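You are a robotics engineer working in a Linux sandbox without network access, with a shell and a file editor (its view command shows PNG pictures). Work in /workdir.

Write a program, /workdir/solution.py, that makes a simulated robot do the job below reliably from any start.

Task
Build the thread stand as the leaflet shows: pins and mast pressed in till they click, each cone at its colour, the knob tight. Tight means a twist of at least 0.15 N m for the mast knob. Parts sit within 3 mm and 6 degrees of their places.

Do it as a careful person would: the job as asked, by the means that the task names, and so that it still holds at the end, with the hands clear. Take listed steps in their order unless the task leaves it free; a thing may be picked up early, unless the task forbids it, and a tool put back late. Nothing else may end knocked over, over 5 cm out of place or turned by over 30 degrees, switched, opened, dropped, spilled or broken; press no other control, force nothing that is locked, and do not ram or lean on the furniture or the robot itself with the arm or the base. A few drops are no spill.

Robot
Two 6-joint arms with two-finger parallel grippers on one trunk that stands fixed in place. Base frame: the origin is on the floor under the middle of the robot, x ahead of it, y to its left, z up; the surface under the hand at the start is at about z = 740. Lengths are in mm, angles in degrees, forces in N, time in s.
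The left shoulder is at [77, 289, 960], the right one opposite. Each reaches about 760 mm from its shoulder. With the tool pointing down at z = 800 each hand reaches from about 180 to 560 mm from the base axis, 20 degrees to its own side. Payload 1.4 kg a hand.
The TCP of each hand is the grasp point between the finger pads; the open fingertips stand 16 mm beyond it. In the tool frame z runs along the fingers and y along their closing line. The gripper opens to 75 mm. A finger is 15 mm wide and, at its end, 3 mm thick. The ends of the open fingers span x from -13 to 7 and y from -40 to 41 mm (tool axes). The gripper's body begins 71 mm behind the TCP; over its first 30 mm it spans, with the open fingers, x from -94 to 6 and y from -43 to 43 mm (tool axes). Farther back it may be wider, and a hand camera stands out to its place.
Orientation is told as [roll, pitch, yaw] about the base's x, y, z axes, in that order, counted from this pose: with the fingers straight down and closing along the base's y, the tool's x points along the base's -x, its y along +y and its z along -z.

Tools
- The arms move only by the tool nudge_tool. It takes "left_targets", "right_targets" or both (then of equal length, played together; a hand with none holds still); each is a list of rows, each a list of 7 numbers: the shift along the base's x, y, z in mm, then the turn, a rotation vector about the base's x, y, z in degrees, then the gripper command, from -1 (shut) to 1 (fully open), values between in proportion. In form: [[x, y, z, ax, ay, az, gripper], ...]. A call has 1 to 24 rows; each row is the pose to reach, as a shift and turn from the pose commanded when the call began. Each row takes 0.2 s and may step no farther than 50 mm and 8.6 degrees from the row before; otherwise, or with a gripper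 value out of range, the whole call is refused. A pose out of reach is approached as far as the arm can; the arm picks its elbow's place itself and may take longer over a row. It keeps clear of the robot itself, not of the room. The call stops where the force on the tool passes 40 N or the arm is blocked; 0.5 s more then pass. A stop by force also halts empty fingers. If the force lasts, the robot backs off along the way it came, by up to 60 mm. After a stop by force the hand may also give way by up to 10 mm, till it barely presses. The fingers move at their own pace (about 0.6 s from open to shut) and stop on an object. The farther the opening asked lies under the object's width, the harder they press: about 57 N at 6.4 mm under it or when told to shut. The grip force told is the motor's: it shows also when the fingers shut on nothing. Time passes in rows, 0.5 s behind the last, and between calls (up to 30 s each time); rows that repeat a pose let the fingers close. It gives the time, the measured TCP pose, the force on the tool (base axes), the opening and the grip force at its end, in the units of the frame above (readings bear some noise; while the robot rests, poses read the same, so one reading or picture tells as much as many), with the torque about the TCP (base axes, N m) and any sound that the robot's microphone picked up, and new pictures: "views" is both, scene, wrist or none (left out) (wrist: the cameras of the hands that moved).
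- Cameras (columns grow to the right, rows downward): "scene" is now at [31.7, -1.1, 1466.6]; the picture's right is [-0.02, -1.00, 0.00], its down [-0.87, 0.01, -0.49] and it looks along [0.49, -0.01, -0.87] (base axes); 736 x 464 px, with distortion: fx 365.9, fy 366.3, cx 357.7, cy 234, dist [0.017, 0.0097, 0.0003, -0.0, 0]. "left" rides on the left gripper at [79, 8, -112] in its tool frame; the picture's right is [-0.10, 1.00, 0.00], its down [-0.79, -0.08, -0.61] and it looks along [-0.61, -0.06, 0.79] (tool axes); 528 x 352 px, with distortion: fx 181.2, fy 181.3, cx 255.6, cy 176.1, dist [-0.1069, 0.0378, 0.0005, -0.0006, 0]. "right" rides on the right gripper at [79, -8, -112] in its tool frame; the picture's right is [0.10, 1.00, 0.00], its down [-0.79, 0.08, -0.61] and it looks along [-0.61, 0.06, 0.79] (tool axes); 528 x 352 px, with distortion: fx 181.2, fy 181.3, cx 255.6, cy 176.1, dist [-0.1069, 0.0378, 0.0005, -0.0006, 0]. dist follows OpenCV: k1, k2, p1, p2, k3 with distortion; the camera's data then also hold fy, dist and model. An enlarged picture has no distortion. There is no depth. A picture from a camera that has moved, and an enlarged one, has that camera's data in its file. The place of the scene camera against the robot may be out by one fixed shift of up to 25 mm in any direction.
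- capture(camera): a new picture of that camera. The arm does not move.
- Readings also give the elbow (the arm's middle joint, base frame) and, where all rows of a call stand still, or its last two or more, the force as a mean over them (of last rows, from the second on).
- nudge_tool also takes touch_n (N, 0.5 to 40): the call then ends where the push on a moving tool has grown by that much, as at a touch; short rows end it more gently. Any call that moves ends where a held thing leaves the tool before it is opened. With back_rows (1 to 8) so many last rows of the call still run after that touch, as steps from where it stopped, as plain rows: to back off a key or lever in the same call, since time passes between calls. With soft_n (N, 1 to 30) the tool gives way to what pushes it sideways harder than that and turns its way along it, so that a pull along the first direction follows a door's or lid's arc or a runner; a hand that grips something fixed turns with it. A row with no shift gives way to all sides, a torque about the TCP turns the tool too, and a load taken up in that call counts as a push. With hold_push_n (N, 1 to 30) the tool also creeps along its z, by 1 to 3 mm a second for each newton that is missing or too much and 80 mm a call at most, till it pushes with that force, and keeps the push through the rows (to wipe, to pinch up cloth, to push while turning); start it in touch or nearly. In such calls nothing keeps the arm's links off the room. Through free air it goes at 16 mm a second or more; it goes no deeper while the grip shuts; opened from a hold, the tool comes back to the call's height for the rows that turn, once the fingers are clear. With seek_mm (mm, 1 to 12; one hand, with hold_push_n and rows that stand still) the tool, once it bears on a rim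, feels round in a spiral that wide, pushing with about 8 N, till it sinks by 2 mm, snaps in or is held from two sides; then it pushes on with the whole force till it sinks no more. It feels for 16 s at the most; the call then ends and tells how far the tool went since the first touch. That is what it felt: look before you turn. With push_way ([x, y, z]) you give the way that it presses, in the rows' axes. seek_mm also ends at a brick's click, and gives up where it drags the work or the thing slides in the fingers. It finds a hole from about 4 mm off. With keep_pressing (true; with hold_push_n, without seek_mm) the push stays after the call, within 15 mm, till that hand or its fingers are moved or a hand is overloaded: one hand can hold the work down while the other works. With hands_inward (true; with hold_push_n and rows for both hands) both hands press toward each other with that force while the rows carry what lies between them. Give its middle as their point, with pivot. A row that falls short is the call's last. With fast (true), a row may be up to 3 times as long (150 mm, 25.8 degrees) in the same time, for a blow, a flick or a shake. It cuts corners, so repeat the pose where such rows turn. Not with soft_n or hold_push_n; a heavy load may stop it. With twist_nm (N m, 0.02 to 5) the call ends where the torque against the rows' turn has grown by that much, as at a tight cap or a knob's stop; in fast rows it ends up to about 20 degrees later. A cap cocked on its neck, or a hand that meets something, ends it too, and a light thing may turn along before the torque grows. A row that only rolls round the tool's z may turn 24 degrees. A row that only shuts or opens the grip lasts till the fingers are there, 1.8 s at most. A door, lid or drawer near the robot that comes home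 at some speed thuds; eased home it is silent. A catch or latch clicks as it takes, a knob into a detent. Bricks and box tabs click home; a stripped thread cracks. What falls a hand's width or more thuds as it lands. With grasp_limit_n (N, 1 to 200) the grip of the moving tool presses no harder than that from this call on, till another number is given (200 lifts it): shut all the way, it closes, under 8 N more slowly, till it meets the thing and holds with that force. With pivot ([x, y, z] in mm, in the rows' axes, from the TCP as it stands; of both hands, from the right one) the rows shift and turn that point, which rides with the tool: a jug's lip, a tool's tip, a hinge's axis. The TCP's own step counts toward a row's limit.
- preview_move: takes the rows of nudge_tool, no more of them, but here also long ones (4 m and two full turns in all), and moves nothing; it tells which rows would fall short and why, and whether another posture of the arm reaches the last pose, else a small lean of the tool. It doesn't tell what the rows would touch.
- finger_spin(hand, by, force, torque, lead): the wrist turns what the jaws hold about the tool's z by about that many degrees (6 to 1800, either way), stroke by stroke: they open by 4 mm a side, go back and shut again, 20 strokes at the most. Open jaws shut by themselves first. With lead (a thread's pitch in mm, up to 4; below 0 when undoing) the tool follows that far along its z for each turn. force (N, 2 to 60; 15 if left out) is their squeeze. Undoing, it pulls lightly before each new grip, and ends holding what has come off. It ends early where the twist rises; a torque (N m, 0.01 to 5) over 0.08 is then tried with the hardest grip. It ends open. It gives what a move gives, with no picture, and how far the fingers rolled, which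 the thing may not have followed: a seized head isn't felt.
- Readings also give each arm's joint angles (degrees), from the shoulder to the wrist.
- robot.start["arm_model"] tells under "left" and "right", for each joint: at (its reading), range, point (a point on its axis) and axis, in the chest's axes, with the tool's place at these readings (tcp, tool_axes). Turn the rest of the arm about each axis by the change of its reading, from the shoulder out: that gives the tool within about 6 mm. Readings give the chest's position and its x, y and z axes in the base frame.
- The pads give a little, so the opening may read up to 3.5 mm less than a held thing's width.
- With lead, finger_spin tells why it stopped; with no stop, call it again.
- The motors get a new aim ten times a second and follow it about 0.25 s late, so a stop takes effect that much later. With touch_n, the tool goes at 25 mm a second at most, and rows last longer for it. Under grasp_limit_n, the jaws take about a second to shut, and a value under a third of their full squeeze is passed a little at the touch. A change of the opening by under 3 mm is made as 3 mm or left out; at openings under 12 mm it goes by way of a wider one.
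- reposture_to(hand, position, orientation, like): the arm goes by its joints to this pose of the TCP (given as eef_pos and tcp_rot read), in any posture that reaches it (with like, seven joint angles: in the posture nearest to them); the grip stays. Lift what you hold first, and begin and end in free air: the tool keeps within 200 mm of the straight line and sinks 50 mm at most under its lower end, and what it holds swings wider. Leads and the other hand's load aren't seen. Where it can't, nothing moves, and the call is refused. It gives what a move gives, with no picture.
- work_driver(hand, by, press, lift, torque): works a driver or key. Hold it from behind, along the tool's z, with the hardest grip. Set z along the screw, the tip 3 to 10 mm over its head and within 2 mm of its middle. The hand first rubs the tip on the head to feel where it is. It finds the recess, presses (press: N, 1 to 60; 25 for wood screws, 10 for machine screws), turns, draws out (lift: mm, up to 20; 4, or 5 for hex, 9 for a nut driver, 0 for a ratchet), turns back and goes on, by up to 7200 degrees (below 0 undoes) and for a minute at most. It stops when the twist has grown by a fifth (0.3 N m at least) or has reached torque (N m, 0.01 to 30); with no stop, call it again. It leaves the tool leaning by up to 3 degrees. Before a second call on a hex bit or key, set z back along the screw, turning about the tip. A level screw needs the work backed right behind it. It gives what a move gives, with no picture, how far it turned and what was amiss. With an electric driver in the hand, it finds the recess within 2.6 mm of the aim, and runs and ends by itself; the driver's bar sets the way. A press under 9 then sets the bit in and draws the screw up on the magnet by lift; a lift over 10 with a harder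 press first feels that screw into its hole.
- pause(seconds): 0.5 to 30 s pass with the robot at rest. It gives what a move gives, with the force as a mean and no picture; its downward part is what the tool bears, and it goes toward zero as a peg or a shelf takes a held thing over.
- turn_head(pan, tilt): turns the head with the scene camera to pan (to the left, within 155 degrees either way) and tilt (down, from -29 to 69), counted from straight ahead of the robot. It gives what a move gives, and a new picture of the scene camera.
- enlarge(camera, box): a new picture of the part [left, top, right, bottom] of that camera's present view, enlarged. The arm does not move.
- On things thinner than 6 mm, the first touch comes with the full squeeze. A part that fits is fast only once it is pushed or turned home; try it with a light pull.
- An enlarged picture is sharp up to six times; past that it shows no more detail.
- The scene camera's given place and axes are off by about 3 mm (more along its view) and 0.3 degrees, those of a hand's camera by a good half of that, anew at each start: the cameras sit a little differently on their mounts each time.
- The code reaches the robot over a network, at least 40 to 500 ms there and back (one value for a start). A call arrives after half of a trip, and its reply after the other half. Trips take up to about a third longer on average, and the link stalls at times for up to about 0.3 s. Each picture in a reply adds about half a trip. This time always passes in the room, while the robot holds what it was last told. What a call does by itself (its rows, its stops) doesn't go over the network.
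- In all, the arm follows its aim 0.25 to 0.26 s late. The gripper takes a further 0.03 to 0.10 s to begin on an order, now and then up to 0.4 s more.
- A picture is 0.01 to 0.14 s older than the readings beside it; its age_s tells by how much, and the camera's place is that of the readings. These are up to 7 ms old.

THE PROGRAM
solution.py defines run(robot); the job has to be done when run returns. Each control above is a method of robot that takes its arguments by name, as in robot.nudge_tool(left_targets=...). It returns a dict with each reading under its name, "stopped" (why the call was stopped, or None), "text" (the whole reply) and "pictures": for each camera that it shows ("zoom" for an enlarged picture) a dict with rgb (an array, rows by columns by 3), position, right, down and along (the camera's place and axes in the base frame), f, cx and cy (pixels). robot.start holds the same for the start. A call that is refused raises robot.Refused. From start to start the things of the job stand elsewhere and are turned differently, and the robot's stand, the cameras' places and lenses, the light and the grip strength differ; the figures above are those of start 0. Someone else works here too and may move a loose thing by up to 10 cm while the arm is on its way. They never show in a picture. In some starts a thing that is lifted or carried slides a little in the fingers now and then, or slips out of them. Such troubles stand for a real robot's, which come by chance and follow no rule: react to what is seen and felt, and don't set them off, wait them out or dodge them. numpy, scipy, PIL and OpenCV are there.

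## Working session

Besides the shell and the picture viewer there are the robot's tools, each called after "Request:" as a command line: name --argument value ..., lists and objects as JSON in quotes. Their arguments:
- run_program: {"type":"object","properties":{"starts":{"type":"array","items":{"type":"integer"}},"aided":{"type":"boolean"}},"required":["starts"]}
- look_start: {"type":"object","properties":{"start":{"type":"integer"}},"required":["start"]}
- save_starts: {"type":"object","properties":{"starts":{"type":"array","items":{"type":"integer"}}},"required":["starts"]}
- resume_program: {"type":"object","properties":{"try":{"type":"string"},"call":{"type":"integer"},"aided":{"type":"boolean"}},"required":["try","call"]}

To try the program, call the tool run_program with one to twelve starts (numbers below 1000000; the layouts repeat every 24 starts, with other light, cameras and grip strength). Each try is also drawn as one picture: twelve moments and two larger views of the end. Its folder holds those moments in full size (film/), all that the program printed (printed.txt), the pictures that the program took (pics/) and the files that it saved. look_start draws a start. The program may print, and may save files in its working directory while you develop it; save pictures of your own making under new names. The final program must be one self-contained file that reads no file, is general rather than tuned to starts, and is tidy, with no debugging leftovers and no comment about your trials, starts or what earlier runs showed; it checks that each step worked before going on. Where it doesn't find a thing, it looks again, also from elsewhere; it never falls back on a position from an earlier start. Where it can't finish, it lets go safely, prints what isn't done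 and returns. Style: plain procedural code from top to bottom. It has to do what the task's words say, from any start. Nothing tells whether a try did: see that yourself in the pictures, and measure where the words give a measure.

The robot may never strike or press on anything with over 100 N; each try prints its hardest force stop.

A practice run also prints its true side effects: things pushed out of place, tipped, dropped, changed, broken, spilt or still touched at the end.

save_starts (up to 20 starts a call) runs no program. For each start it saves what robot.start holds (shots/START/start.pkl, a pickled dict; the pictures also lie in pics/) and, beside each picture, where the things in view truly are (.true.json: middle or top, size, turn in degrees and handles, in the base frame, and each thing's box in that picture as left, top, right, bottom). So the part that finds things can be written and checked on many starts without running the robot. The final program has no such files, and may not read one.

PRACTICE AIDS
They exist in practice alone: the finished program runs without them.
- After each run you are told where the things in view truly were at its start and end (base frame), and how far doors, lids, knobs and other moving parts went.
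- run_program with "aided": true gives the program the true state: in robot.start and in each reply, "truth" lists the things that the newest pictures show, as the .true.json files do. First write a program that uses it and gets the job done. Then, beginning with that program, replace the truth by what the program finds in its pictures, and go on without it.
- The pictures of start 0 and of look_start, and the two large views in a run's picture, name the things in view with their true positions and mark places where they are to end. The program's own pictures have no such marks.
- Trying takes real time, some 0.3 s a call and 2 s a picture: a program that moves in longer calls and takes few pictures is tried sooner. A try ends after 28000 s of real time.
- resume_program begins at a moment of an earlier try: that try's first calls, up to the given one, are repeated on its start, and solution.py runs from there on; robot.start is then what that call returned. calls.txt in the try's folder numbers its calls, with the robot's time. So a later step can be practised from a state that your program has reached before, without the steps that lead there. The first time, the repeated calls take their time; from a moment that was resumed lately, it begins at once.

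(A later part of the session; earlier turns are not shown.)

```bash
cd /workdir/dev; cat src/80_handling.py
```

```text
# ---------------------------------------------------------------- taking and putting

SQUEEZE = {'pin': 200, 'mast': 200, 'bar': 30, 'disc': 8, 'holder': 15, 'cone': 15, 'knob': 20}
AIM = {'pin': .9, 'disc': .9, 'mast': .7, 'bar': .8, 'knob': .6}
STIFFNESS = np.array([300., 430., 260., 20., 20., 20.])  # of the joints, in N m a radian

# Where a part is offered to its hole or pin, try after try: so far away from the shoulder, and to the left.
OFFERS = ((0, 0), (0, 0), (1.5, 0), (-1.5, 0), (0, 1.3), (0, -1.3), (2.8, 0), (-2.8, 0))


def within_reach(hand, pose, pull=0., margin=0.):
    """The pose drawn toward the shoulder by pull; to be in reach by a margin it is drawn further or tilted outward."""
    inward = unit((shoulder(hand) - pose[0]) * [1, 1, 0])
    pulls, tilts = (grid.ravel() for grid in np.meshgrid(np.arange(0, 200, 2.), np.arange(21)))
    turns = np.array([turn(2 * k * np.cross(UP, inward)) for k in range(21)])
    poses = pose[0] + (pull + pulls[:, None]) * inward, turns[tilts] @ pose[1]
    best = np.argmin(pulls + 4 * tilts - 100 * np.minimum(reach_margin(hand, poses), margin))
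    return poses[0][best], poses[1][best]


def is_near(a, b, shift, angle):
    step = difference(a, b)
    return length(step[:3]) < shift and length(step[3:]) < angle


def route(hand, corners):
    """Poses from corner to corner, along straight lines of the joints."""
    path = corners[:1]
    for start, end in zip(corners, corners[1:]):
        a, b, step = joints_for(hand, start)[0], joints_for(hand, end)[0], difference(end, start)
        count = 1 + int(max(length(step[:3]) / 32, length(step[3:]) / 6, np.abs(b - a).max() / 9))
        path += [true_of(hand, forward(hand, a + (b - a) * (k + 1) / count)) for k in range(count)]
    return path


def clear_way(hand, goal, margin):
    """The lowest way to a pose that keeps the arm and its load clear of things, with its corners well in reach."""
    start, best = tool(hand), (-np.inf, None)
    ways = ((885, 0), (930, 0), (930, 60), (970, 0), (970, 70), (1020, 0), (1020, 90), (1070, 40), (1070, 140), (1120, 80))
    for level, pull in ((0, 0),) * is_near(start, goal, 20, 12) + ways:
        corners = [within_reach(hand, raised(end, level - end[0][2]), pull, margin)
                   for end in (start, goal) if level > end[0][2]]
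        path = route(hand, [start, *corners, goal])
        poses = stacked(path)
        points, radii = bulk(hand, poses)
        gap = np.minimum(gaps(points, radii, standing_things(), 30.), (points[..., 2] - radii).min(1) - TABLE)
        needed = [gap[k] - 2 + .2 * np.linalg.norm(poses[0] - poses[0][k], axis=1) for k in (0, -1)]
        slack = (gap - np.minimum(np.minimum(*needed), 25)).min()
        if slack > best[0] + 1:
            best = (slack, path[1:])
        if slack >= 0:
            break
    note('travel', hand, level, pull, best[0], len(best[1]))  #DEV
    return best[1]


def travel(hand, goal):
    """Goes to a pose in free air; where the arm falls short on the way, it goes on from there."""
    anchor(hand)
    for margin in (10, 20, 35):
        stopped = move(hand, *clear_way(hand, goal, margin), rest=2)
        if stopped:
            raise Trouble(f'the {hand} hand was stopped on its way: {stopped}')
        anchor(hand)
        if is_near(tool(hand), goal, 25, 12):
            return
        note('say', 'FELL SHORT', difference(goal, tool(hand)))  #DEV
    raise Trouble(f'the {hand} hand does not get to its place')


def park(hand):
    """Takes a hand to its side, out of the head camera's sight and of the other hand's way."""
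    pose = np.array([215., -515. * side_of(hand), 1005.]), leaning(-50 * side_of(hand), 0)
    if length(tool(hand)[0] - pose[0]) > 40:
        travel(hand, pose)


def calibrate(hand):
    """Looks at the base in three postures, to learn the errors of an arm's readings."""
    fingers = []
    for x, y, z, yaw, tilt in ((-170, -50, 200, 0, 15), (-130, 10, 140, -25, 30), (-120, -110, 130, 25, 35)):
        place = on_base(x, y * side_of(hand), z)[0]
        travel(hand, within_reach(hand, (place, leaning(heading(place - shoulder(hand)) + yaw * side_of(hand), tilt))))
        find_mount(hand, fingers)
        view = locate(hand)
        if hand not in S['grey'] and view['located']:
            balance(view)
    if hand not in S['grey']:
        raise Trouble(f'the {hand} camera does not find the base')
    park(hand)


def lower(hand, goal, point=(0, 0, 0), touch=9.):
    """Takes a point of the tool gently down as for a pose; returns how much is left, and whether it touched."""
    goal = shifted(tool(hand), miss_of(hand, goal, point))
    for _ in range(4):
        before = tool(hand)[0][2]
        stopped = move(hand, goal, shift=5., touch_n=touch)
        left = -miss_of(hand, goal, point)[2]
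        if not stopped or left < 1.5 or before - tool(hand)[0][2] < 1.5 or S[hand]['lost']:
            break
    return left, bool(stopped)


def lift(hand, height, pace=16.):
    """Takes the tool straight up, as far as its reach allows; returns why it stopped."""
    return move(hand, *[within_reach(hand, raised(tool(hand), share * height)) for share in (.3, .6, 1)], shift=pace, rest=0)


def holds_something(hand):
    thing = S[hand]['holds']
    return thing is not None and not S[hand]['lost'] and thing['width'] - 6 < opening(hand) < thing['width'] + 5


def check_hold(hand):
    if not holds_something(hand):
        raise Trouble(f'the {S[hand]["holds"]["kind"]} is not between the fingers')


def depth_play(view, point, spread):
    """The play of a camera that is unsure only of how far away a point is."""
    ray = unit(point - view['pose'][0])
    return .01 * EYE3 + spread ** 2 * np.outer(ray, ray)


def ways_to_slip(thing, place, axes):
    """How a thing may have moved in the fingers of a tool: groups of poses, each with shifts to try, the likelier first.

    From the hand a slide of a pin or the mast looks like a swivel; but these swivel far only when they are bumped.
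    """
    pose, pads, still = thing['pose'], place + 7 * axes[:, 2], np.zeros((1, 3))

    def swivelled(count, pace):
        return [compose((pads, turn(k * pace * axes[:, 1])), shifted(pose, -pads)) for k in range(-count, count + 1)]

    if thing['kind'] not in STEEL:
        slides = np.array([(x, 0, z) for x in range(-14, 15, 2) for z in range(-14, 15, 2)]) @ axes.T
        return [(swivelled(8, min(7.5, 160 / size_of(thing['kind']))), slides)]
    pace = 80 / length(pose[0] - pads)
    groups = [[shifted(pose, slide * pose[1][:, 2]) for slide in np.arange(-33, 20, 1.5)], swivelled(32, pace)]
    return [(starts, still) for starts in (swivelled(2, pace), *groups[::-1 if thing['bumped'] else 1])]


def measure_held(hand, loaded=False):
    """Finds how a thing lies in the fingers, where it may have slid and swivelled; returns whether it was seen.

    The hand's camera cannot well tell how far away it is, so the head's camera looks too.
    """
    thing = S[hand]['holds']
    located = locate(hand, loaded)['located']
    frame = tool(hand)
    thing['pose'] = pose = held_pose(hand)
    hull = np.vstack([hull_of(thing), point_of(thing, -25 * (thing['kind'] in STEEL))])
    hull = hull[np.linalg.norm(hull - pose[0], axis=1) < 95]
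    views = [close_up(hand, hull, 16)]
    plays = [depth_play(views[0], pose[0], 2.)]
    if located and not loaded:
        views.append(head_view(hull, 30))
        plays.append(.4 * EYE3)
    note('before', 'held', thing, views)  #DEV
    fits = []
    for starts, slides in ways_to_slip(thing, *frame):
        share = refit(thing, views, plays, starts, slides, (2, 1, 2, .7, 3, .7), frame)
        fits.append((share, thing['pose']))
        thing['pose'] = pose
        if share > .75:
            break
    share, thing['pose'] = max(fits, key=lambda fit: fit[0])
    note('after', 'held', thing, views, share, hand)  #DEV
    note('say', 'groups', [round(fit[0], 2) for fit in fits]) if len(fits) > 1 else None  #DEV
    thing['in_hand'] = compose(inverse(frame), thing['pose'])
    return share >= FAIR


def gauge(hand):
    """The true pose of a held thing that may bear on something, which bends the arm more than its readings tell."""
    arm, thing = S[hand], S[hand]['holds']
    unloaded = arm['errors'], arm['doubt'], thing['in_hand']
    if thing['kind'] in STEEL:
        locate(hand, True)
    else:
        measure_held(hand, True)
    pose = held_pose(hand)
    note('look', hand, thing)  #DEV
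    arm['errors'], arm['doubt'], thing['in_hand'] = unloaded
    return pose


def fingertips(pose, width=0.):
    """The height of the fingers' lowest point at a pose."""
    return (np.vstack(finger_points(width)) @ pose[1][2]).min() + pose[0][2]


def height_over(thing, pose):
    """How far the tool has to rise from a grasp till its fingers are well above the thing."""
    return max(hull_of(thing)[:, 2].max() - fingertips(pose) + 10, 28.)


def leanings(thing):
    """Poses of a fallen thing that look alike to the head camera: it may lean or lie on something."""
    middle, size = middle_of(thing), size_of(thing['kind'])
    ray = unit(S['overview']['pose'][0] - middle)
    across = unit(np.cross(ray, thing['pose'][1][:, 1 if thing['kind'] == 'bar' else 2]))
    pace = min(250 / size, 10)
    turns = [turn(pace * (pitch * across + .8 * yaw * UP)) for pitch in range(-int(20 / pace), int(20 / pace) + 1)
             for yaw in (-1, 0, 1)]
    return [compose((middle + rise * ray, turned), shifted(thing['pose'], -middle))
            for rise in np.arange(0, min(size / 2, 36), 7.) for turned in turns]


def has_fallen(thing):
    return abs(thing['pose'][1][2, 2]) < .98 or (thing['kind'] == 'bar' and thing['handled'])


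def sight(hand, thing):
    """Makes a thing's pose exact in a close-up of a hand's camera."""
    depth = 3. if locate(hand)['located'] else 1.
    view, middle = close_up(hand, hull_of(thing), 18), middle_of(thing)
    starts, lean = (leanings(thing), 4.) if has_fallen(thing) else ([thing['pose']], 1.5)
    slides = np.array(list(itertools.product(np.arange(-9, 9.1, 1.5), repeat=2))) @ view['pose'][1][:, :2].T
    note('before', 'take', thing, [view])  #DEV
    share = refit(thing, [view], [depth_play(view, middle, depth)], starts, slides, (2.5, 2.5, 1.5, lean, lean, 3))
    note('after', 'take', thing, [view], share, hand)  #DEV
    if share < FAIR:
        thing['missed_at'] = middle
        raise Trouble(f'the {thing["kind"]} is not where it was')


def take(step):
    """Takes a thing as planned and lifts it free."""
    hand, thing = step['hand'], step['thing']
    kind, planned = thing['kind'], compose(inverse(step['take']), thing['pose'])
    rise = height_over(thing, step['take'])
    S[hand].update(grip=grip_for(step['width'] + 2 * SPARE), lost=False)
    travel(hand, within_reach(hand, raised(step['take'], rise + 20 * has_fallen(thing))))
    sight(hand, thing)
    grasp = compose(thing['pose'], inverse(planned))
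    settle(hand, within_reach(hand, raised(grasp, rise - 5)), 2.)
    left, touched = lower(hand, grasp)
    if left > 5 or is_hindered():
        raise Trouble(f'the hand met something on its way down to the {kind}')
    settle(hand, raised(grasp, left + 1.5) if touched else grasp, 1.2)
    set_opening(hand, 0, grasp_limit_n=SQUEEZE[kind])
    slip = difference(compose(inverse(tool(hand)), thing['pose']), planned) * [1, 0, 1, 0, 1, 0]
    if not thing['handled']:
        thing['first'] = thing['pose']
        S['vacant'] *= cv2.erode(uncovered(S['overview'], [thing]), np.ones((5, 5)))
    thing.update(in_hand=displaced(planned, slip), width=step['width'], home=False, handled=True, bumped=False)
    if kind == 'mast' and abs(opening(hand) + 1 - thing['width']) > 2:  # It lay on another side than it seemed to.
        thing.update(in_hand=compose(thing['in_hand'], (np.zeros(3), about_z(90))), width=24 - thing['width'])
    step['origin'], S[hand]['holds'] = thing['pose'], thing
    note('state', hand, 'shut', grasp)  #DEV
    check_hold(hand)
    stopped = move(hand, raised(tool(hand), way_out(thing, thing['pose']) + 4), shift=8., rest=0)
    if stopped or lift(hand, 22):
        raise Trouble(f'the {kind} did not come up with the fingers')


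def release(hand):
    """Opens the fingers and takes them up."""
    thing = S[hand]['holds']
    set_opening(hand, min(opening(hand), thing['width'] + 5) + 2 * SPARE - 1, grasp_limit_n=200)
    S[hand]['holds'] = None
    lift(hand, height_over(thing, tool(hand)) + (0 if thing['kind'] in STEEL else way_out(thing, thing['pose']) / 2))


def press(hand, seat):
    """Pushes a held pin or mast down from its seat's pose, harder and harder, till it clicks.

    The soft joints give way to the push, so each is commanded further by as much as it will give.
    """
    angles = joints_for(hand, seat)[0]
    give = np.degrees(np.degrees(-joint_slopes(hand, angles, S[hand]['holds']['in_hand'][0])[2]) / 1000 / STIFFNESS)
    for force in range(2, 60, 6):
        stopped = 'snap' in S['heard'] or drive(hand, [angles + force * give], rest=2)['stopped']
        note('press', hand, force, seat, give)  #DEV
        if stopped or tool(hand)[0][2] < seat[0][2] - 11:
            break
    drive(hand, [angles + 3 * give], rest=2)
    note('press', hand, 'eased', seat, give)  #DEV
    return 'snap' in S['heard']


def dip(hand, mouth):
    """Lines the held thing up over its hole or pin and dips it in; returns whether it went in.

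    The shoulder dips it in alone, as the other joints would stick and jerk.
    """
    thing = S[hand]['holds']
    kind, foot = thing['kind'], thing['in_hand'][0]
    way = joint_slopes(hand, read_angles(hand), foot)[:, 1]
    along = way / way[2]
    settle(hand, shifted(mouth, 3.5 * along), AIM.get(kind, 1.3), foot, along)
    command, depth = joints(hand, S[hand]['command'])[0], 4.5 - miss_of(hand, mouth, foot)[2]
    ahead = command[1] - read_angles(hand)[1]
    steps = np.linspace(.4, 1, 3) * (JOINT_PLAY[1] - ahead - depth / way[2])
    drive(hand, [command + [0, step, 0, 0, 0, 0] for step in steps])
    note('say', 'dipped', miss_of(hand, mouth, foot), S['reading'][hand + '_force'])  #DEV
    if kind != 'knob':
        move(hand, shifted(tool(hand), miss_of(hand, raised(mouth, -8), foot)), shift=2.)
    check_hold(hand)
    place, axes = gauge(hand)
    miss = compose(mouth, thing['in_hand'])[0] - place
    note('say', 'dip', miss, 'read', miss_of(hand, mouth, foot), 'tilt', np.degrees(np.arccos(min(axes[2, 2], 1))), S['reading'][hand + '_force'])  #DEV
    if kind == 'knob':
        return miss[2] > 1.5 and length(miss[:2]) < 2.2 and axes[2, 2] > .985
    level = axes[2, 2] > (.9 if kind == 'disc' and length(miss[:2]) < 4 else .985)
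    if kind in STEEL and level and miss[2] < -1.5 and S['reading'][hand + '_force'][2] > 8:
        # Its foot already stands beside the hole, so it lies farther along the camera's line of sight.
        ray = foot - S[hand]['mount'][0]
        thing['in_hand'] = shifted(thing['in_hand'], ray * miss[2] / (tool(hand)[1] @ ray)[2])
        note('say', 'foot is lower', miss[2])  #DEV
    return (miss[2] > 4 and level) or 'snap' in S['heard']


def set_down(hand, goal, entry, last):
    """Lowers the held thing, over its pin or into its hole if it has one; returns whether it got there."""
    thing = S[hand]['holds']
    kind, foot, seat = thing['kind'], thing['in_hand'][0], compose(goal, thing['in_hand'])[0][2]
    S['heard'] = ''
    if not entry or kind == 'cone':
        settle(hand, raised(goal, entry + 5), 1.5, foot)
    elif not dip(hand, raised(goal, entry)):
        return False
    if kind in STEEL and entry:
        if entry > SOCKET + 1:
            lower(hand, raised(goal, 2), foot, 6.)
        return not last or press(hand, goal)
    if kind == 'knob' and last:
        return True
    if kind == 'bar' and last:
        lower(hand, raised(goal, -1), foot, 6.)
        above = gauge(hand)[0][2] - seat
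        note('say', 'bar above its seat', above)  #DEV
        return above < 2.3
    if kind == 'cone' and last:
        if lower(hand, raised(goal, 6), foot)[0] > 5:
            return False
        locate(hand)
        settle(hand, raised(goal, 3), .6, foot)
        note('state', hand, 'lowered', goal)  #DEV
        return True
    threaded = entry and kind in ('disc', 'holder')
    left, _ = lower(hand, raised(goal, max(0., seat + 1.5 - fingertips(goal, opening(hand))) if threaded else 0.), foot)
    note('state', hand, 'lowered', goal)  #DEV
    return left < (entry - 15 if threaded else 8)


def aim(step):
    """The tool's pose that has the held thing at its place, however it lies in the fingers by now."""
    hand, thing, (place, axes) = step['hand'], step['thing'], step['place']
    now = step['give'][1] @ thing['in_hand'][1]
    if is_round(thing['kind']):
        axes = swing(now[:, 2], axes[:, 2]) @ now
    else:
        axes = max(twins(thing['kind'], (place, axes))[1], key=lambda twin: (twin * now).sum())
    pose = compose((place, axes), inverse(thing['in_hand']))
    if not is_near(pose, step['give'], 8, 10):
        hold = stacked([inverse(thing['in_hand'])]), np.array([thing['width']])
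        costs, tools = grasp_costs(hand, thing, step['place'], step['last'], hold)
        note('say', 'replan', difference(pose, step['give']), costs)  #DEV
        if not np.isfinite(costs[0]):
            raise Trouble(f'the {thing["kind"]} lies badly in the fingers')
        pose = step['give'] = tools[0][0], tools[1][0]
    return pose


def hover(step, height):
    """Brings the held thing over its place and measures it there; returns whether it was seen."""
    hand = step['hand']
    for _ in range(3):
        goal = aim(step)
        travel(hand, within_reach(hand, raised(goal, height)))
        check_hold(hand)
        seen = measure_held(hand)
        if is_near(aim(step), goal, 12, 12):
            return seen
    raise Trouble(f'the {step["thing"]["kind"]} does not stay put in the fingers')


def put(step):
    """Brings the held thing to its place and lets it go."""
    hand, thing = step['hand'], step['thing']
    entry, unseen = way_out(thing, step['place']), 0
    for ahead, aside in OFFERS if entry else OFFERS[:2]:
        unseen += not hover(step, entry + 20)
        if unseen > 1:
            break
        goal = shifted(aim(step), about_z(heading(step['place'][0] - shoulder(hand))) @ [ahead, aside, 0])
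        note('say', 'offer', ahead, aside)  #DEV
        if move(hand, raised(goal, entry + 7), shift=8., rest=2):
            raise Trouble(f'the {thing["kind"]} met something or slipped')
        locate(hand)
        if set_down(hand, goal, entry, step['last']):
            check_hold(hand)
            felt = step['last'] and thing['kind'] not in ('cone', 'knob')
            thing.update(pose=step['place'], last_seen=step['place'][0], home=felt or 'snap' in S['heard'],
                         placings=thing['placings'] + step['last'])
            release(hand)
            return
        check_hold(hand)
        thing['bumped'] = True
        lift(hand, goal[0][2] + entry + 20 - tool(hand)[0][2], 8.)
    raise Trouble(f'the {thing["kind"]} does not go into its place')


def let_go(hand):
    """Opens the fingers where they are and takes them up."""
    width = opening(hand) if S[hand]['holds'] is None else S[hand]['holds']['width']
    S[hand]['holds'] = None
    set_opening(hand, max(width, opening(hand)) + 2 * SPARE, grasp_limit_n=200)
    lift(hand, 60)


def lay_down(hand):
    """Lowers the held thing to a free spot of the mat, just as it lies in the fingers."""
    thing = S[hand]['holds']
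    spots = [place for place, _ in free_places(dict(thing, kind='disc'), False)]
    spot = min(spots, key=lambda place: length(place - shoulder(hand)), default=tool(hand)[0])
    axes = leaning(heading(spot - shoulder(hand)), 20)
    hull = hull_of(dict(thing, pose=held_pose(hand, (np.zeros(3), axes))))
    low = min(hull[:, 2].min(), fingertips((np.zeros(3), axes)))
    goal = np.r_[(spot - hull.mean(0))[:2], ground(spot) + 1 - low], axes
    travel(hand, within_reach(hand, raised(goal, 40)))
    lower(hand, within_reach(hand, goal))
    thing['pose'] = held_pose(hand)


def recover(step):
    """After something went wrong, puts down what the hand still holds and leaves the hand in free air."""
    hand, thing = step['hand'], step['thing']
    thing.update(failures=thing['failures'] + [step['choice']], last_seen=tool(hand)[0])
    places = [step['origin']]
    if holds_something(hand) and thing['kind'] != 'bar':
        places += [place for lying in range(1 + (thing['kind'] != 'disc')) for place in free_places(thing, lying)]
    tries = 0
    for place in places:
        way = dict(step, give=step['take'], place=place, last=False)
        with contextlib.suppress(Trouble, S['robot'].Refused):
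            if holds_something(hand) and tries < 3:
                aim(way)
                tries += 1
                note('say', 'putting back', place[0] - S['base'][0])  #DEV
                put(way)
                return
    with contextlib.suppress(Trouble, S['robot'].Refused):
        if holds_something(hand):
            note('say', 'laying down')  #DEV
            lay_down(hand)
    let_go(hand)
```

```bash
cd /workdir/dev; cat src/85_survey.py src/88_knob.py src/90_job.py
```

```text
# ---------------------------------------------------------------- keeping track of the parts

def find(view, thing, first=False):
    """Searches a view for a thing; returns how sure the find is.

    Steel parts are likeliest to stand in a socket.  One that stands free looks much like one that lies
    pointing just at the camera, which is rarer.
    """
    kind, rests = thing['kind'], RESTS[thing['kind']]
    finds = [search(view, thing, rests[:1], True) if kind in STEEL else search(view, thing, rests)]
    if kind in STEEL and finds[0][0] < SURE and not first:
        finds.append(search(view, thing, rests[1:]))
        if thing['handled']:
            score, pose = search(view, thing, rests[:1])
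            finds.append((score + .2 * (score > SURE), pose))
    score, thing['pose'] = max(finds, key=lambda entry: entry[0])
    note('found', thing, view, score)  #DEV
    return score


def inspect(thing):
    """Checks a thing's pose in a close-up of the head camera, and makes it exact.

    A part that was felt to go home counts as there unless it shows elsewhere,
    and for one that was just put down its outline will do.
    """
    view = close_up('scene', hull_of(thing), 40)
    steady = thing['kind'] in STEEL and is_upright(thing)
    before = thing['pose']  #DEV
    score, share = score_fit(view, thing, np.ones(6) if steady else resting_spread(thing, 2.), 3.5)
    note('say', 'inspect', tint_of(thing), score, share, difference(thing['pose'], before), thing['home'])  #DEV
    note('view', 'inspect', view, [thing])  #DEV
    if thing['home']:
        score = max(score, share + .15, .6)
    elif thing['placings'] and is_upright(thing):
        score = max(score, share)
    if score < SURE or tint_of(thing) == 'mirror' or (thing['handled'] and share < .55):
        pose, again = thing['pose'], find(view, thing)
        if again < score + .1 * (score < SURE or thing['home']):
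            thing['pose'] = pose
        else:
            score, thing['home'] = again, thing['home'] and length(thing['pose'][0] - pose[0]) < 6
    thing.update(exact=True, score=score, seen=None)
    if score < .5:
        thing['pose'] = None


def take_overview():
    """A picture of the whole work place, with a map of what it tells for or against a part having come to each pixel.

    A part changes the picture wherever it comes to rest, except perhaps where one was taken from at first.
    """
    for hand in HANDS:
        park(hand)
    view = close_up('scene', [on_base(x, y, -20)[0] for x in (-300, 230) for y in (-480, 480)], 0)
    balance(view)
    now = cv2.GaussianBlur(view['image'], (0, 0), 1)
    first = S.setdefault('backdrop', now)
    changed = np.linalg.norm(now - first, axis=2) > .015 + .05 * np.linalg.norm(now + first, axis=2)
    view['news'] = np.where(changed, .15, -.35 * S['vacant']).astype(np.float32)
    S['overview'] = view
    return view


def survey(kind):
    """Brings the poses of all loose things up to date, and those of one kind of part exactly."""
    view = take_overview()
    loose = [thing for thing in S['fixed'] + S['parts'] if thing['kind'] in RESTS and not thing['done']]
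    for thing in loose:
        if thing['kind'] == kind and thing['pose'] is not None and not thing['exact']:
            inspect(thing)
        if thing['pose'] is not None and thing['seen'] and (evidence(view, thing) or 0) < .7 * thing['seen'] - .05:
            note('say', 'lost', tint_of(thing), thing['seen'], evidence(view, thing))  #DEV
            thing['pose'] = None
    for thing in loose:
        if thing['pose'] is None:
            score = find(enlarged('scene') if thing['kind'] == 'leaflet' else view, thing, thing['kind'] != kind)
            thing.update(score=score, exact=False)
            if thing['kind'] == kind and thing['pose'] is not None:
                inspect(thing)
    for thing in loose:
        thing['seen'] = thing['pose'] and evidence(view, thing)
    note('view', 'survey', view, loose)  #DEV


def lookout(hand, spot):
    """A pose from which a hand's camera sees a spot well clear of the fingers."""
    eye, axes = S[hand]['mount']
    ray = unit(axes @ [0, -.5, 1])
    poses = []
    for tilt, height in itertools.product(range(-15, 41, 5), (990, 1030, 1070)):
        turned = leaning(heading(spot - shoulder(hand)), tilt)
        sight = turned @ ray
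        poses.append((spot + sight * (height - spot[2]) / sight[2] - turned @ eye, turned))
    return within_reach(hand, max(poses, key=lambda pose: min(reach_margin(hand, pose), 25) + 30 * -(pose[1] @ ray)[2]))


def hunt(thing):
    """Looks for a thing with the hand cameras, first where something like it was seen or where it left the hand."""
    spots = [on_base(x, y, MAT - DECK)[0] for y in (-130, -390, 130, 390) for x in (110, -50, -200)]
    if thing['last_seen'] is not None:
        spots.sort(key=lambda spot: length(spot - thing['last_seen']))
    if thing['pose'] is not None:
        spots.insert(0, middle_of(thing))
    best = (.56, None)
    for spot in spots:
        hand = min(HANDS, key=lambda side: length(spot - shoulder(side)))
        park(other(hand))
        travel(hand, lookout(hand, spot))
        locate(hand)
        if find(close_up(hand, spot, 110), thing) > .52:
            view = close_up(hand, hull_of(thing), 40)
            best = max(best, (find(view, thing), thing['pose']), key=lambda entry: entry[0])
            note('view', 'hunt', view, [thing])  #DEV
        if best[0] > .8:
            break
    thing.update(pose=best[1], score=1., exact=True, seen=None)


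# ---------------------------------------------------------------- the guide bar and the knob

KNOB_SEAT, KNOB_THREAD, KNOB_WIDTH = 156.3, 5.5, 25.
KNOB_CLEAR = 45.  # the opening at which the fingers pass round the knob
TIGHT = .3  # N m, twice what is asked


def part(kind):
    return next(thing for thing in S['parts'] if thing['kind'] == kind)


def bar_seat():
    return on_base(0, 0, KNOB_SEAT - height_of('bar'))


def bar_turn():
    """How far the head camera sees the guide bar turned from its place, as the play on the mast allows."""
    bar, (place, axes) = part('bar'), bar_seat()
    view = close_up('scene', hull_of(bar), 30)
    starts = [(place, about_z(yaw) @ axes) for yaw in range(-12, 13, 2)]
    share = refit(bar, [view], (), starts, np.zeros((1, 3)), (1, 1, .2, .3, .3, 1.5))
    yaw = wrapped(heading(bar['pose'][1][:, 0]) - heading(axes[:, 0]), 180)
    note('say', 'bar turn', yaw, share, bar['pose'][0] - place)  #DEV
    note('view', 'bar', view, [bar])  #DEV
    if share < FAIR:
        raise Trouble('the guide bar is not in its place')
    return yaw


def straighten_bar(limit):
    """If the guide bar is turned by more than a limit, pushes its nearer end in line."""
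    yaw = bar_turn()
    if abs(yaw) < limit:
        return
    spot, ahead = on_base(-9, 110 * np.sign(yaw), KNOB_SEAT - 5)[0], S['base'][1][:, 0]
    ways = []
    for hand, swerve, tilt in itertools.product(HANDS, range(-40, 41, 10), (30, 40, 50)):
        axes = leaning(heading(ahead) + swerve, tilt)
        poses = [(spot - axes @ [-9, 0, 16] - back * ahead + up * UP, axes) for back, up in ((30, 35), (30, 0), (0, 0))]
        ways.append((min(reach_margin(hand, stacked(poses)).min(), 25) - abs(swerve) / 4 - tilt / 5, hand, poses))
    _, hand, (above, behind, pushed) = max(ways, key=lambda way: way[0])
    S[hand]['grip'] = grip_for(2)
    travel(hand, above)
    locate(hand)
    settle(hand, behind, 1.5)
    locate(hand)
    move(hand, pushed, shift=3., rest=2)
    note('state', hand, 'pushed the bar', pushed)  #DEV
    move(hand, behind, above, shift=10.)
    park(hand)
    bar_turn()  #DEV


def longest_stroke():
    """The hand that can best turn the seated knob, and the tool's poses along a clockwise stroke.

    A tilted hand has the lowest corner of its pads at the foot of the knob's rim, so that they bear on all of it.
    """
    turns = np.array([about_z(yaw) for yaw in range(360, -360, -6)])
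    seats = (np.tile(on_base(0, 0, KNOB_SEAT)[0], (len(turns), 1)), turns)
    best = (-np.inf, None, None)
    for hand, tilt in itertools.product(HANDS, range(0, 46, 5)):
        axes = leaning(0, tilt)
        poses = compose(seats, ([-7 * np.cos(np.radians(2 * tilt)), 0, 6.5] - axes @ [5, 0, 16], axes))
        free = np.minimum(reach_margin(hand, poses), reach_margin(hand, raised(poses, 30))) > 10
        if free.any():
            points, radii = arm_points(hand, (poses[0][free], poses[1][free]), np.full(free.sum(), KNOB_CLEAR))
            free[free] = gaps(points, radii, S['fixed'], 20.) > 15
        first, last = max(np.flatnonzero(np.diff(np.r_[0, free, 0])).reshape(-1, 2), key=np.ptp, default=(0, 0))
        spare = max(0, last - first - 26) // 2
        first, last = first + spare, last - spare
        if 6 * (last - first) - tilt > best[0] and last - first > 4:
            best = (6 * (last - first) - tilt, hand, [(poses[0][k], poses[1][k]) for k in range(first, last)])
    if best[1] is None:
        raise Trouble('no hand can turn the knob')
    return best[1:]


def nearest_of(hand, stroke):
    return int(np.argmin([length(difference(tool(hand), pose)[3:]) for pose in stroke]))


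def go_over_knob(hand, stroke, height):
    """Brings the open hand over the knob, and learns its errors at both ends of a stroke."""
    S[hand]['grip'] = grip_for(KNOB_CLEAR)
    for end in (stroke[-1], stroke[0]):
        travel(hand, raised(end, height + 28))
        locate(hand)


def leave_knob(hand):
    set_opening(hand, KNOB_CLEAR, grasp_limit_n=200)
    lift(hand, 30, 10.)
    park(hand)


def grip_knob(hand, stroke, force):
    """Goes back over the knob to the start of a stroke and shuts the fingers; returns whether they hold the knob."""
    for _ in range(2):
        set_opening(hand, KNOB_CLEAR)
        move(hand, *[raised(pose, 18) for pose in stroke[nearest_of(hand, stroke)::-1]], shift=12., rest=2)
        locate(hand)
        settle(hand, raised(stroke[0], 15), 2.)
        left, touched = lower(hand, stroke[0])
        if left < 5:
            settle(hand, raised(stroke[0], left + 1.5) if touched else stroke[0], 1.2)
            set_opening(hand, 0, grasp_limit_n=force)
            note('state', hand, 'shut', stroke[0])  #DEV
            if abs(opening(hand) - KNOB_WIDTH) < 4:
                return True
    return False


def twist(hand):
    return S['reading'][hand + '_ft_torque'][2]


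def tighten(hand, stroke, friction):
    """Grips the knob anew and turns it on in small steps; returns whether it came tight within that stroke."""
    for pose in rows_to(stroke[0], stroke[-1], angle=3.1) if grip_knob(hand, stroke, 45) else ():
        drive(hand, [joints_for(hand, pose)[0]])
        note('state', hand, f'tighten {friction}', pose)  #DEV
        if twist(hand) - friction > TIGHT or abs(opening(hand) - KNOB_WIDTH) > 4:
            return abs(opening(hand) - KNOB_WIDTH) <= 4
    return False


def screw(height):
    """Screws the knob down from a height, stroke by stroke; returns whether it came tight in two grips running.

    The poses of a stroke lie 6 degrees apart, and the thread's pitch is 1 mm.
    """
    hand, seated = longest_stroke()
    go_over_knob(hand, seated, height)
    frictions, tight = [], False
    for _ in range(int(60 * (height + 2) / (len(seated) - 1)) + 4):
        stroke = [raised(pose, max(height, 0) - k / 40) for k, pose in enumerate(seated)]
        if not grip_knob(hand, stroke, 30):
            break
        stopped = move(hand, *stroke[1:], twist_nm=.2)
        height -= nearest_of(hand, stroke) / 60
        note('state', hand, f'stroke {height:.1f}', stroke[nearest_of(hand, stroke)])  #DEV
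        friction = max(np.median(frictions or [.1]), 0)
        if stopped or height < -1.2 or (height < 1 and twist(hand) - friction > .15):
            tight = tighten(hand, stroke[:6], friction) and tighten(hand, stroke[:5], friction)
        elif height > 1:
            frictions.append(twist(hand))
        if tight:
            break
    leave_knob(hand)
    return tight


def slacken():
    """Undoes the seated knob by part of a turn, which frees the guide bar."""
    hand, seated = longest_stroke()
    stroke = seated[:13][::-1]
    go_over_knob(hand, stroke, 0.)
    if grip_knob(hand, stroke, 60):
        move(hand, *stroke[1:])
        note('state', hand, 'slackened', stroke[-1])  #DEV
    leave_knob(hand)


def knob_height():
    """How far above its seat the head camera sees the knob; None if it is not on the mast."""
    knob, view = part('knob'), close_up('scene', on_base(0, 0, KNOB_SEAT + 12)[0], 50)
    best = (.62, None)
    for height in (0, 2, 4, 6):
        knob['pose'] = on_base(0, 0, KNOB_SEAT + height)
        score, _ = score_fit(view, knob, (.3, 1, 2, .3, .3, .1), 2.5)
        if score > best[0]:
            best = (score, knob['pose'][0][2] - DECK - KNOB_SEAT)
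    note('say', 'knob height', *best)  #DEV
    knob['pose'] = None if best[1] is None else on_base(0, 0, KNOB_SEAT + best[1])
    return best[1]


# ---------------------------------------------------------------- the job

def is_known(thing):
    """Whether a thing is surely found; after a fruitless hunt a fair find has to do."""
    return thing['pose'] is not None and (thing['score'] > SURE or thing['home'] or thing['hunts'] > 0)


def is_astray(thing):
    """Whether a thing is not seen since it left the hand, or is seen just where the hand's camera has missed it."""
    if not is_known(thing):
        return thing['handled']
    return thing['missed_at'] is not None and length(middle_of(thing) - thing['missed_at']) < 12


def is_at(thing, goal):
    """Whether a thing is at a goal: pins and mast count only once they have clicked.

    Only a cone has so much play on its pin that it can sit badly; it is set down anew unless it is well centred.
    """
    if not is_known(thing) or not is_upright(thing) or (thing['kind'] in STEEL and not thing['home']):
        return False
    miss = thing['pose'][0] - goal[0]
    limit = {'cone': 2.3 + .15 * thing['placings'], 'bar': 3.5, 'knob': 3.5}.get(thing['kind'], 8)
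    return length(miss[:2]) < limit and abs(miss[2]) < 7


def choose(parts, goals):
    """The cheapest next move; strays on the base go first, and goals that are listed first are preferred."""
    strays = [thing for thing in parts if ground(middle_of(thing)) == DECK]
    best, limit = None, np.inf
    for group in (strays, parts):
        for rank, (colour, goal) in enumerate(goals):
            for thing in sorted(group, key=lambda thing: not is_upright(thing)):
                if thing.get('colour') == colour and (colour or rank == 0 or best is None):
                    step = plan(thing, goal, limit - 1.5 * rank)
                    if step is not None:
                        best, limit = step, step['cost'] + 1.5 * rank
        if best is not None:
            break
    return best


def assemble(kind, goals):
    """Brings parts of a kind to their goals, each of which is a colour (or None) and a pose."""
    for thing in S['parts']:
        if thing['kind'] == kind and thing['done']:
            thing.update(done=False, exact=False, seen=None)
    for _ in range(5 * len(goals) + 8):
        survey(kind)
        parts = [thing for thing in S['parts'] if thing['kind'] == kind]
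        for thing, (colour, goal) in itertools.product(parts, goals):
            if not thing['done'] and thing.get('colour') == colour and is_at(thing, goal):
                note('say', 'DONE', tint_of(thing), thing['pose'][0] - goal[0])  #DEV
                thing.update(done=True, pose=goal)
                goals = [entry for entry in goals if entry[1] is not goal]
        if not goals:
            return
        parts = [thing for thing in parts if not thing['done']]
        astray = [thing for thing in parts if is_astray(thing) and not thing['hunts']]
        step = None if astray else choose([thing for thing in parts if is_known(thing)], goals)
        if step is None:
            thing = min(astray or parts, key=lambda thing: (is_known(thing), thing['hunts']))
            thing['hunts'] += 1
            if thing['hunts'] > 2:
                raise Trouble(f'a {kind} is out of reach' if is_known(thing) else f'a {kind} is not to be found')
            note('say', 'HUNT', tint_of(thing))  #DEV
            hunt(thing)
            continue
        note('plan', step)  #DEV
        try:
            take(step)
            put(step)
        except (Trouble, S['robot'].Refused) as trouble:
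            note('say', 'TROUBLE', trouble)  #DEV
            recover(step)
        step['thing'].update(exact=False, seen=None, hunts=0)
    raise Trouble(f'a {kind} is not in its place')


def begin(robot):
    S.clear()
    S.update(robot=robot, reading=robot.start, fixed=[], parts=[], grey={}, heard='', vacant=1.)
    S['robot'] = Spy(robot)  #DEV
    start_arms()
    body = [dict(kind='chest', pose=((shoulder('left') + shoulder('right')) / 2 - [32, 0, 180], EYE3))]
    body += [dict(kind='shoulder', pose=(shoulder(hand) - 100 * UP, EYE3)) for hand in HANDS]
    S['fixed'] += body
    for hand in HANDS:
        place, axes = tool(hand)
        move(hand, (np.r_[place[0] - 20, place[1], 1005], axes))
        park(hand)
    find_base()
    S['fixed'] += [dict(kind=kind) for kind in FIXTURES]
    S['parts'] = [dict(kind='cone', colour=colour) for colour in COLOURS]
    S['parts'] += [dict(kind=kind) for kind in ['knob', 'bar'] + ['disc'] * 4 + ['mast'] + ['pin'] * 4 + ['holder'] * 4]
    for thing in S['fixed'][-3:] + S['parts']:
        thing.update(pose=None, first=None, exact=False, seen=None, score=0., last_seen=None, missed_at=None,
                     handled=False, home=False, done=False, failures=[], hunts=0, placings=0)
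    survey(None)
    for thing, (kind, prop, y) in itertools.product(S['parts'], PROPS):
        if thing['kind'] == kind and thing['pose'] is not None:
            S['fixed'].append(dict(kind=prop, pose=compose(thing['pose'], ((0, y, -PEDESTAL), EYE3))))
    for hand in HANDS:
        calibrate(hand)
    for piece in body:
        piece['pose'] = shifted(piece['pose'], np.mean([S[hand]['errors'][6:9] for hand in HANDS], 0))


def fasten_knob():
    """Sets the knob on the mast and screws it tight over a guide bar that is in line."""
    height = None
    for _ in range(5):
        if height is None:
            assemble('knob', [(None, on_base(0, 0, KNOB_SEAT + KNOB_THREAD))])
            height = KNOB_THREAD
        straighten_bar(2.5)
        tight = screw(height)
        height = knob_height()
        if height is not None and height < 2:
            if abs(bar_turn()) > 4.5:
                slacken()
            elif tight:
                return
    raise Trouble('the knob does not come tight over a straight guide bar')


def check_cones():
    """Looks once more at the cones, which cover the other parts."""
    for thing in S['parts']:
        if thing['kind'] == 'cone':
            place = thing['pose'][0]
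            inspect(thing)
            if not is_known(thing) or not is_upright(thing) or length(thing['pose'][0] - place) > 3:
                raise Trouble(f'the {thing["colour"]} cone is no longer in its place')


def run(robot):
    left = ['pins', 'felt discs', 'holders', 'cones', 'mast', 'guide bar', 'knob', 'last check']
    try:
        begin(robot)
        holes = [on_base(0, y) for y in PIN_HOLES]
        felts = [raised(hole, height_of('disc')) for hole in holes]
        cones = list(zip(S['labels'], felts))[::-1]
        for kind, goals in (('pin', [(None, raised(hole, -SOCKET)) for hole in holes]),
                            ('disc', [(None, hole) for hole in holes[::-1]]),
                            ('holder', [(None, felt) for felt in felts]),
                            ('cone', cones),
                            ('mast', [(None, on_base(0, 0, -SOCKET))]),
                            ('bar', [(None, bar_seat())])):
            if kind in ('mast', 'bar'):
                assemble('cone', cones)  # A cone that has moved can be set right only before the bar is on.
            assemble(kind, goals)
            left.pop(0)
        fasten_knob()
        left.pop(0)
        check_cones()
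        print('The thread stand is built.')
    except (Trouble, robot.Refused) as trouble:
        for hand in HANDS:
            with contextlib.suppress(Trouble, robot.Refused):
                if S[hand]['holds'] is not None:
                    let_go(hand)
                park(hand)
        print(f'Stopped: {trouble}. Not done: {", ".join(left)}.')
        note('say', 'STOPPED', trouble, left)  #DEV
```

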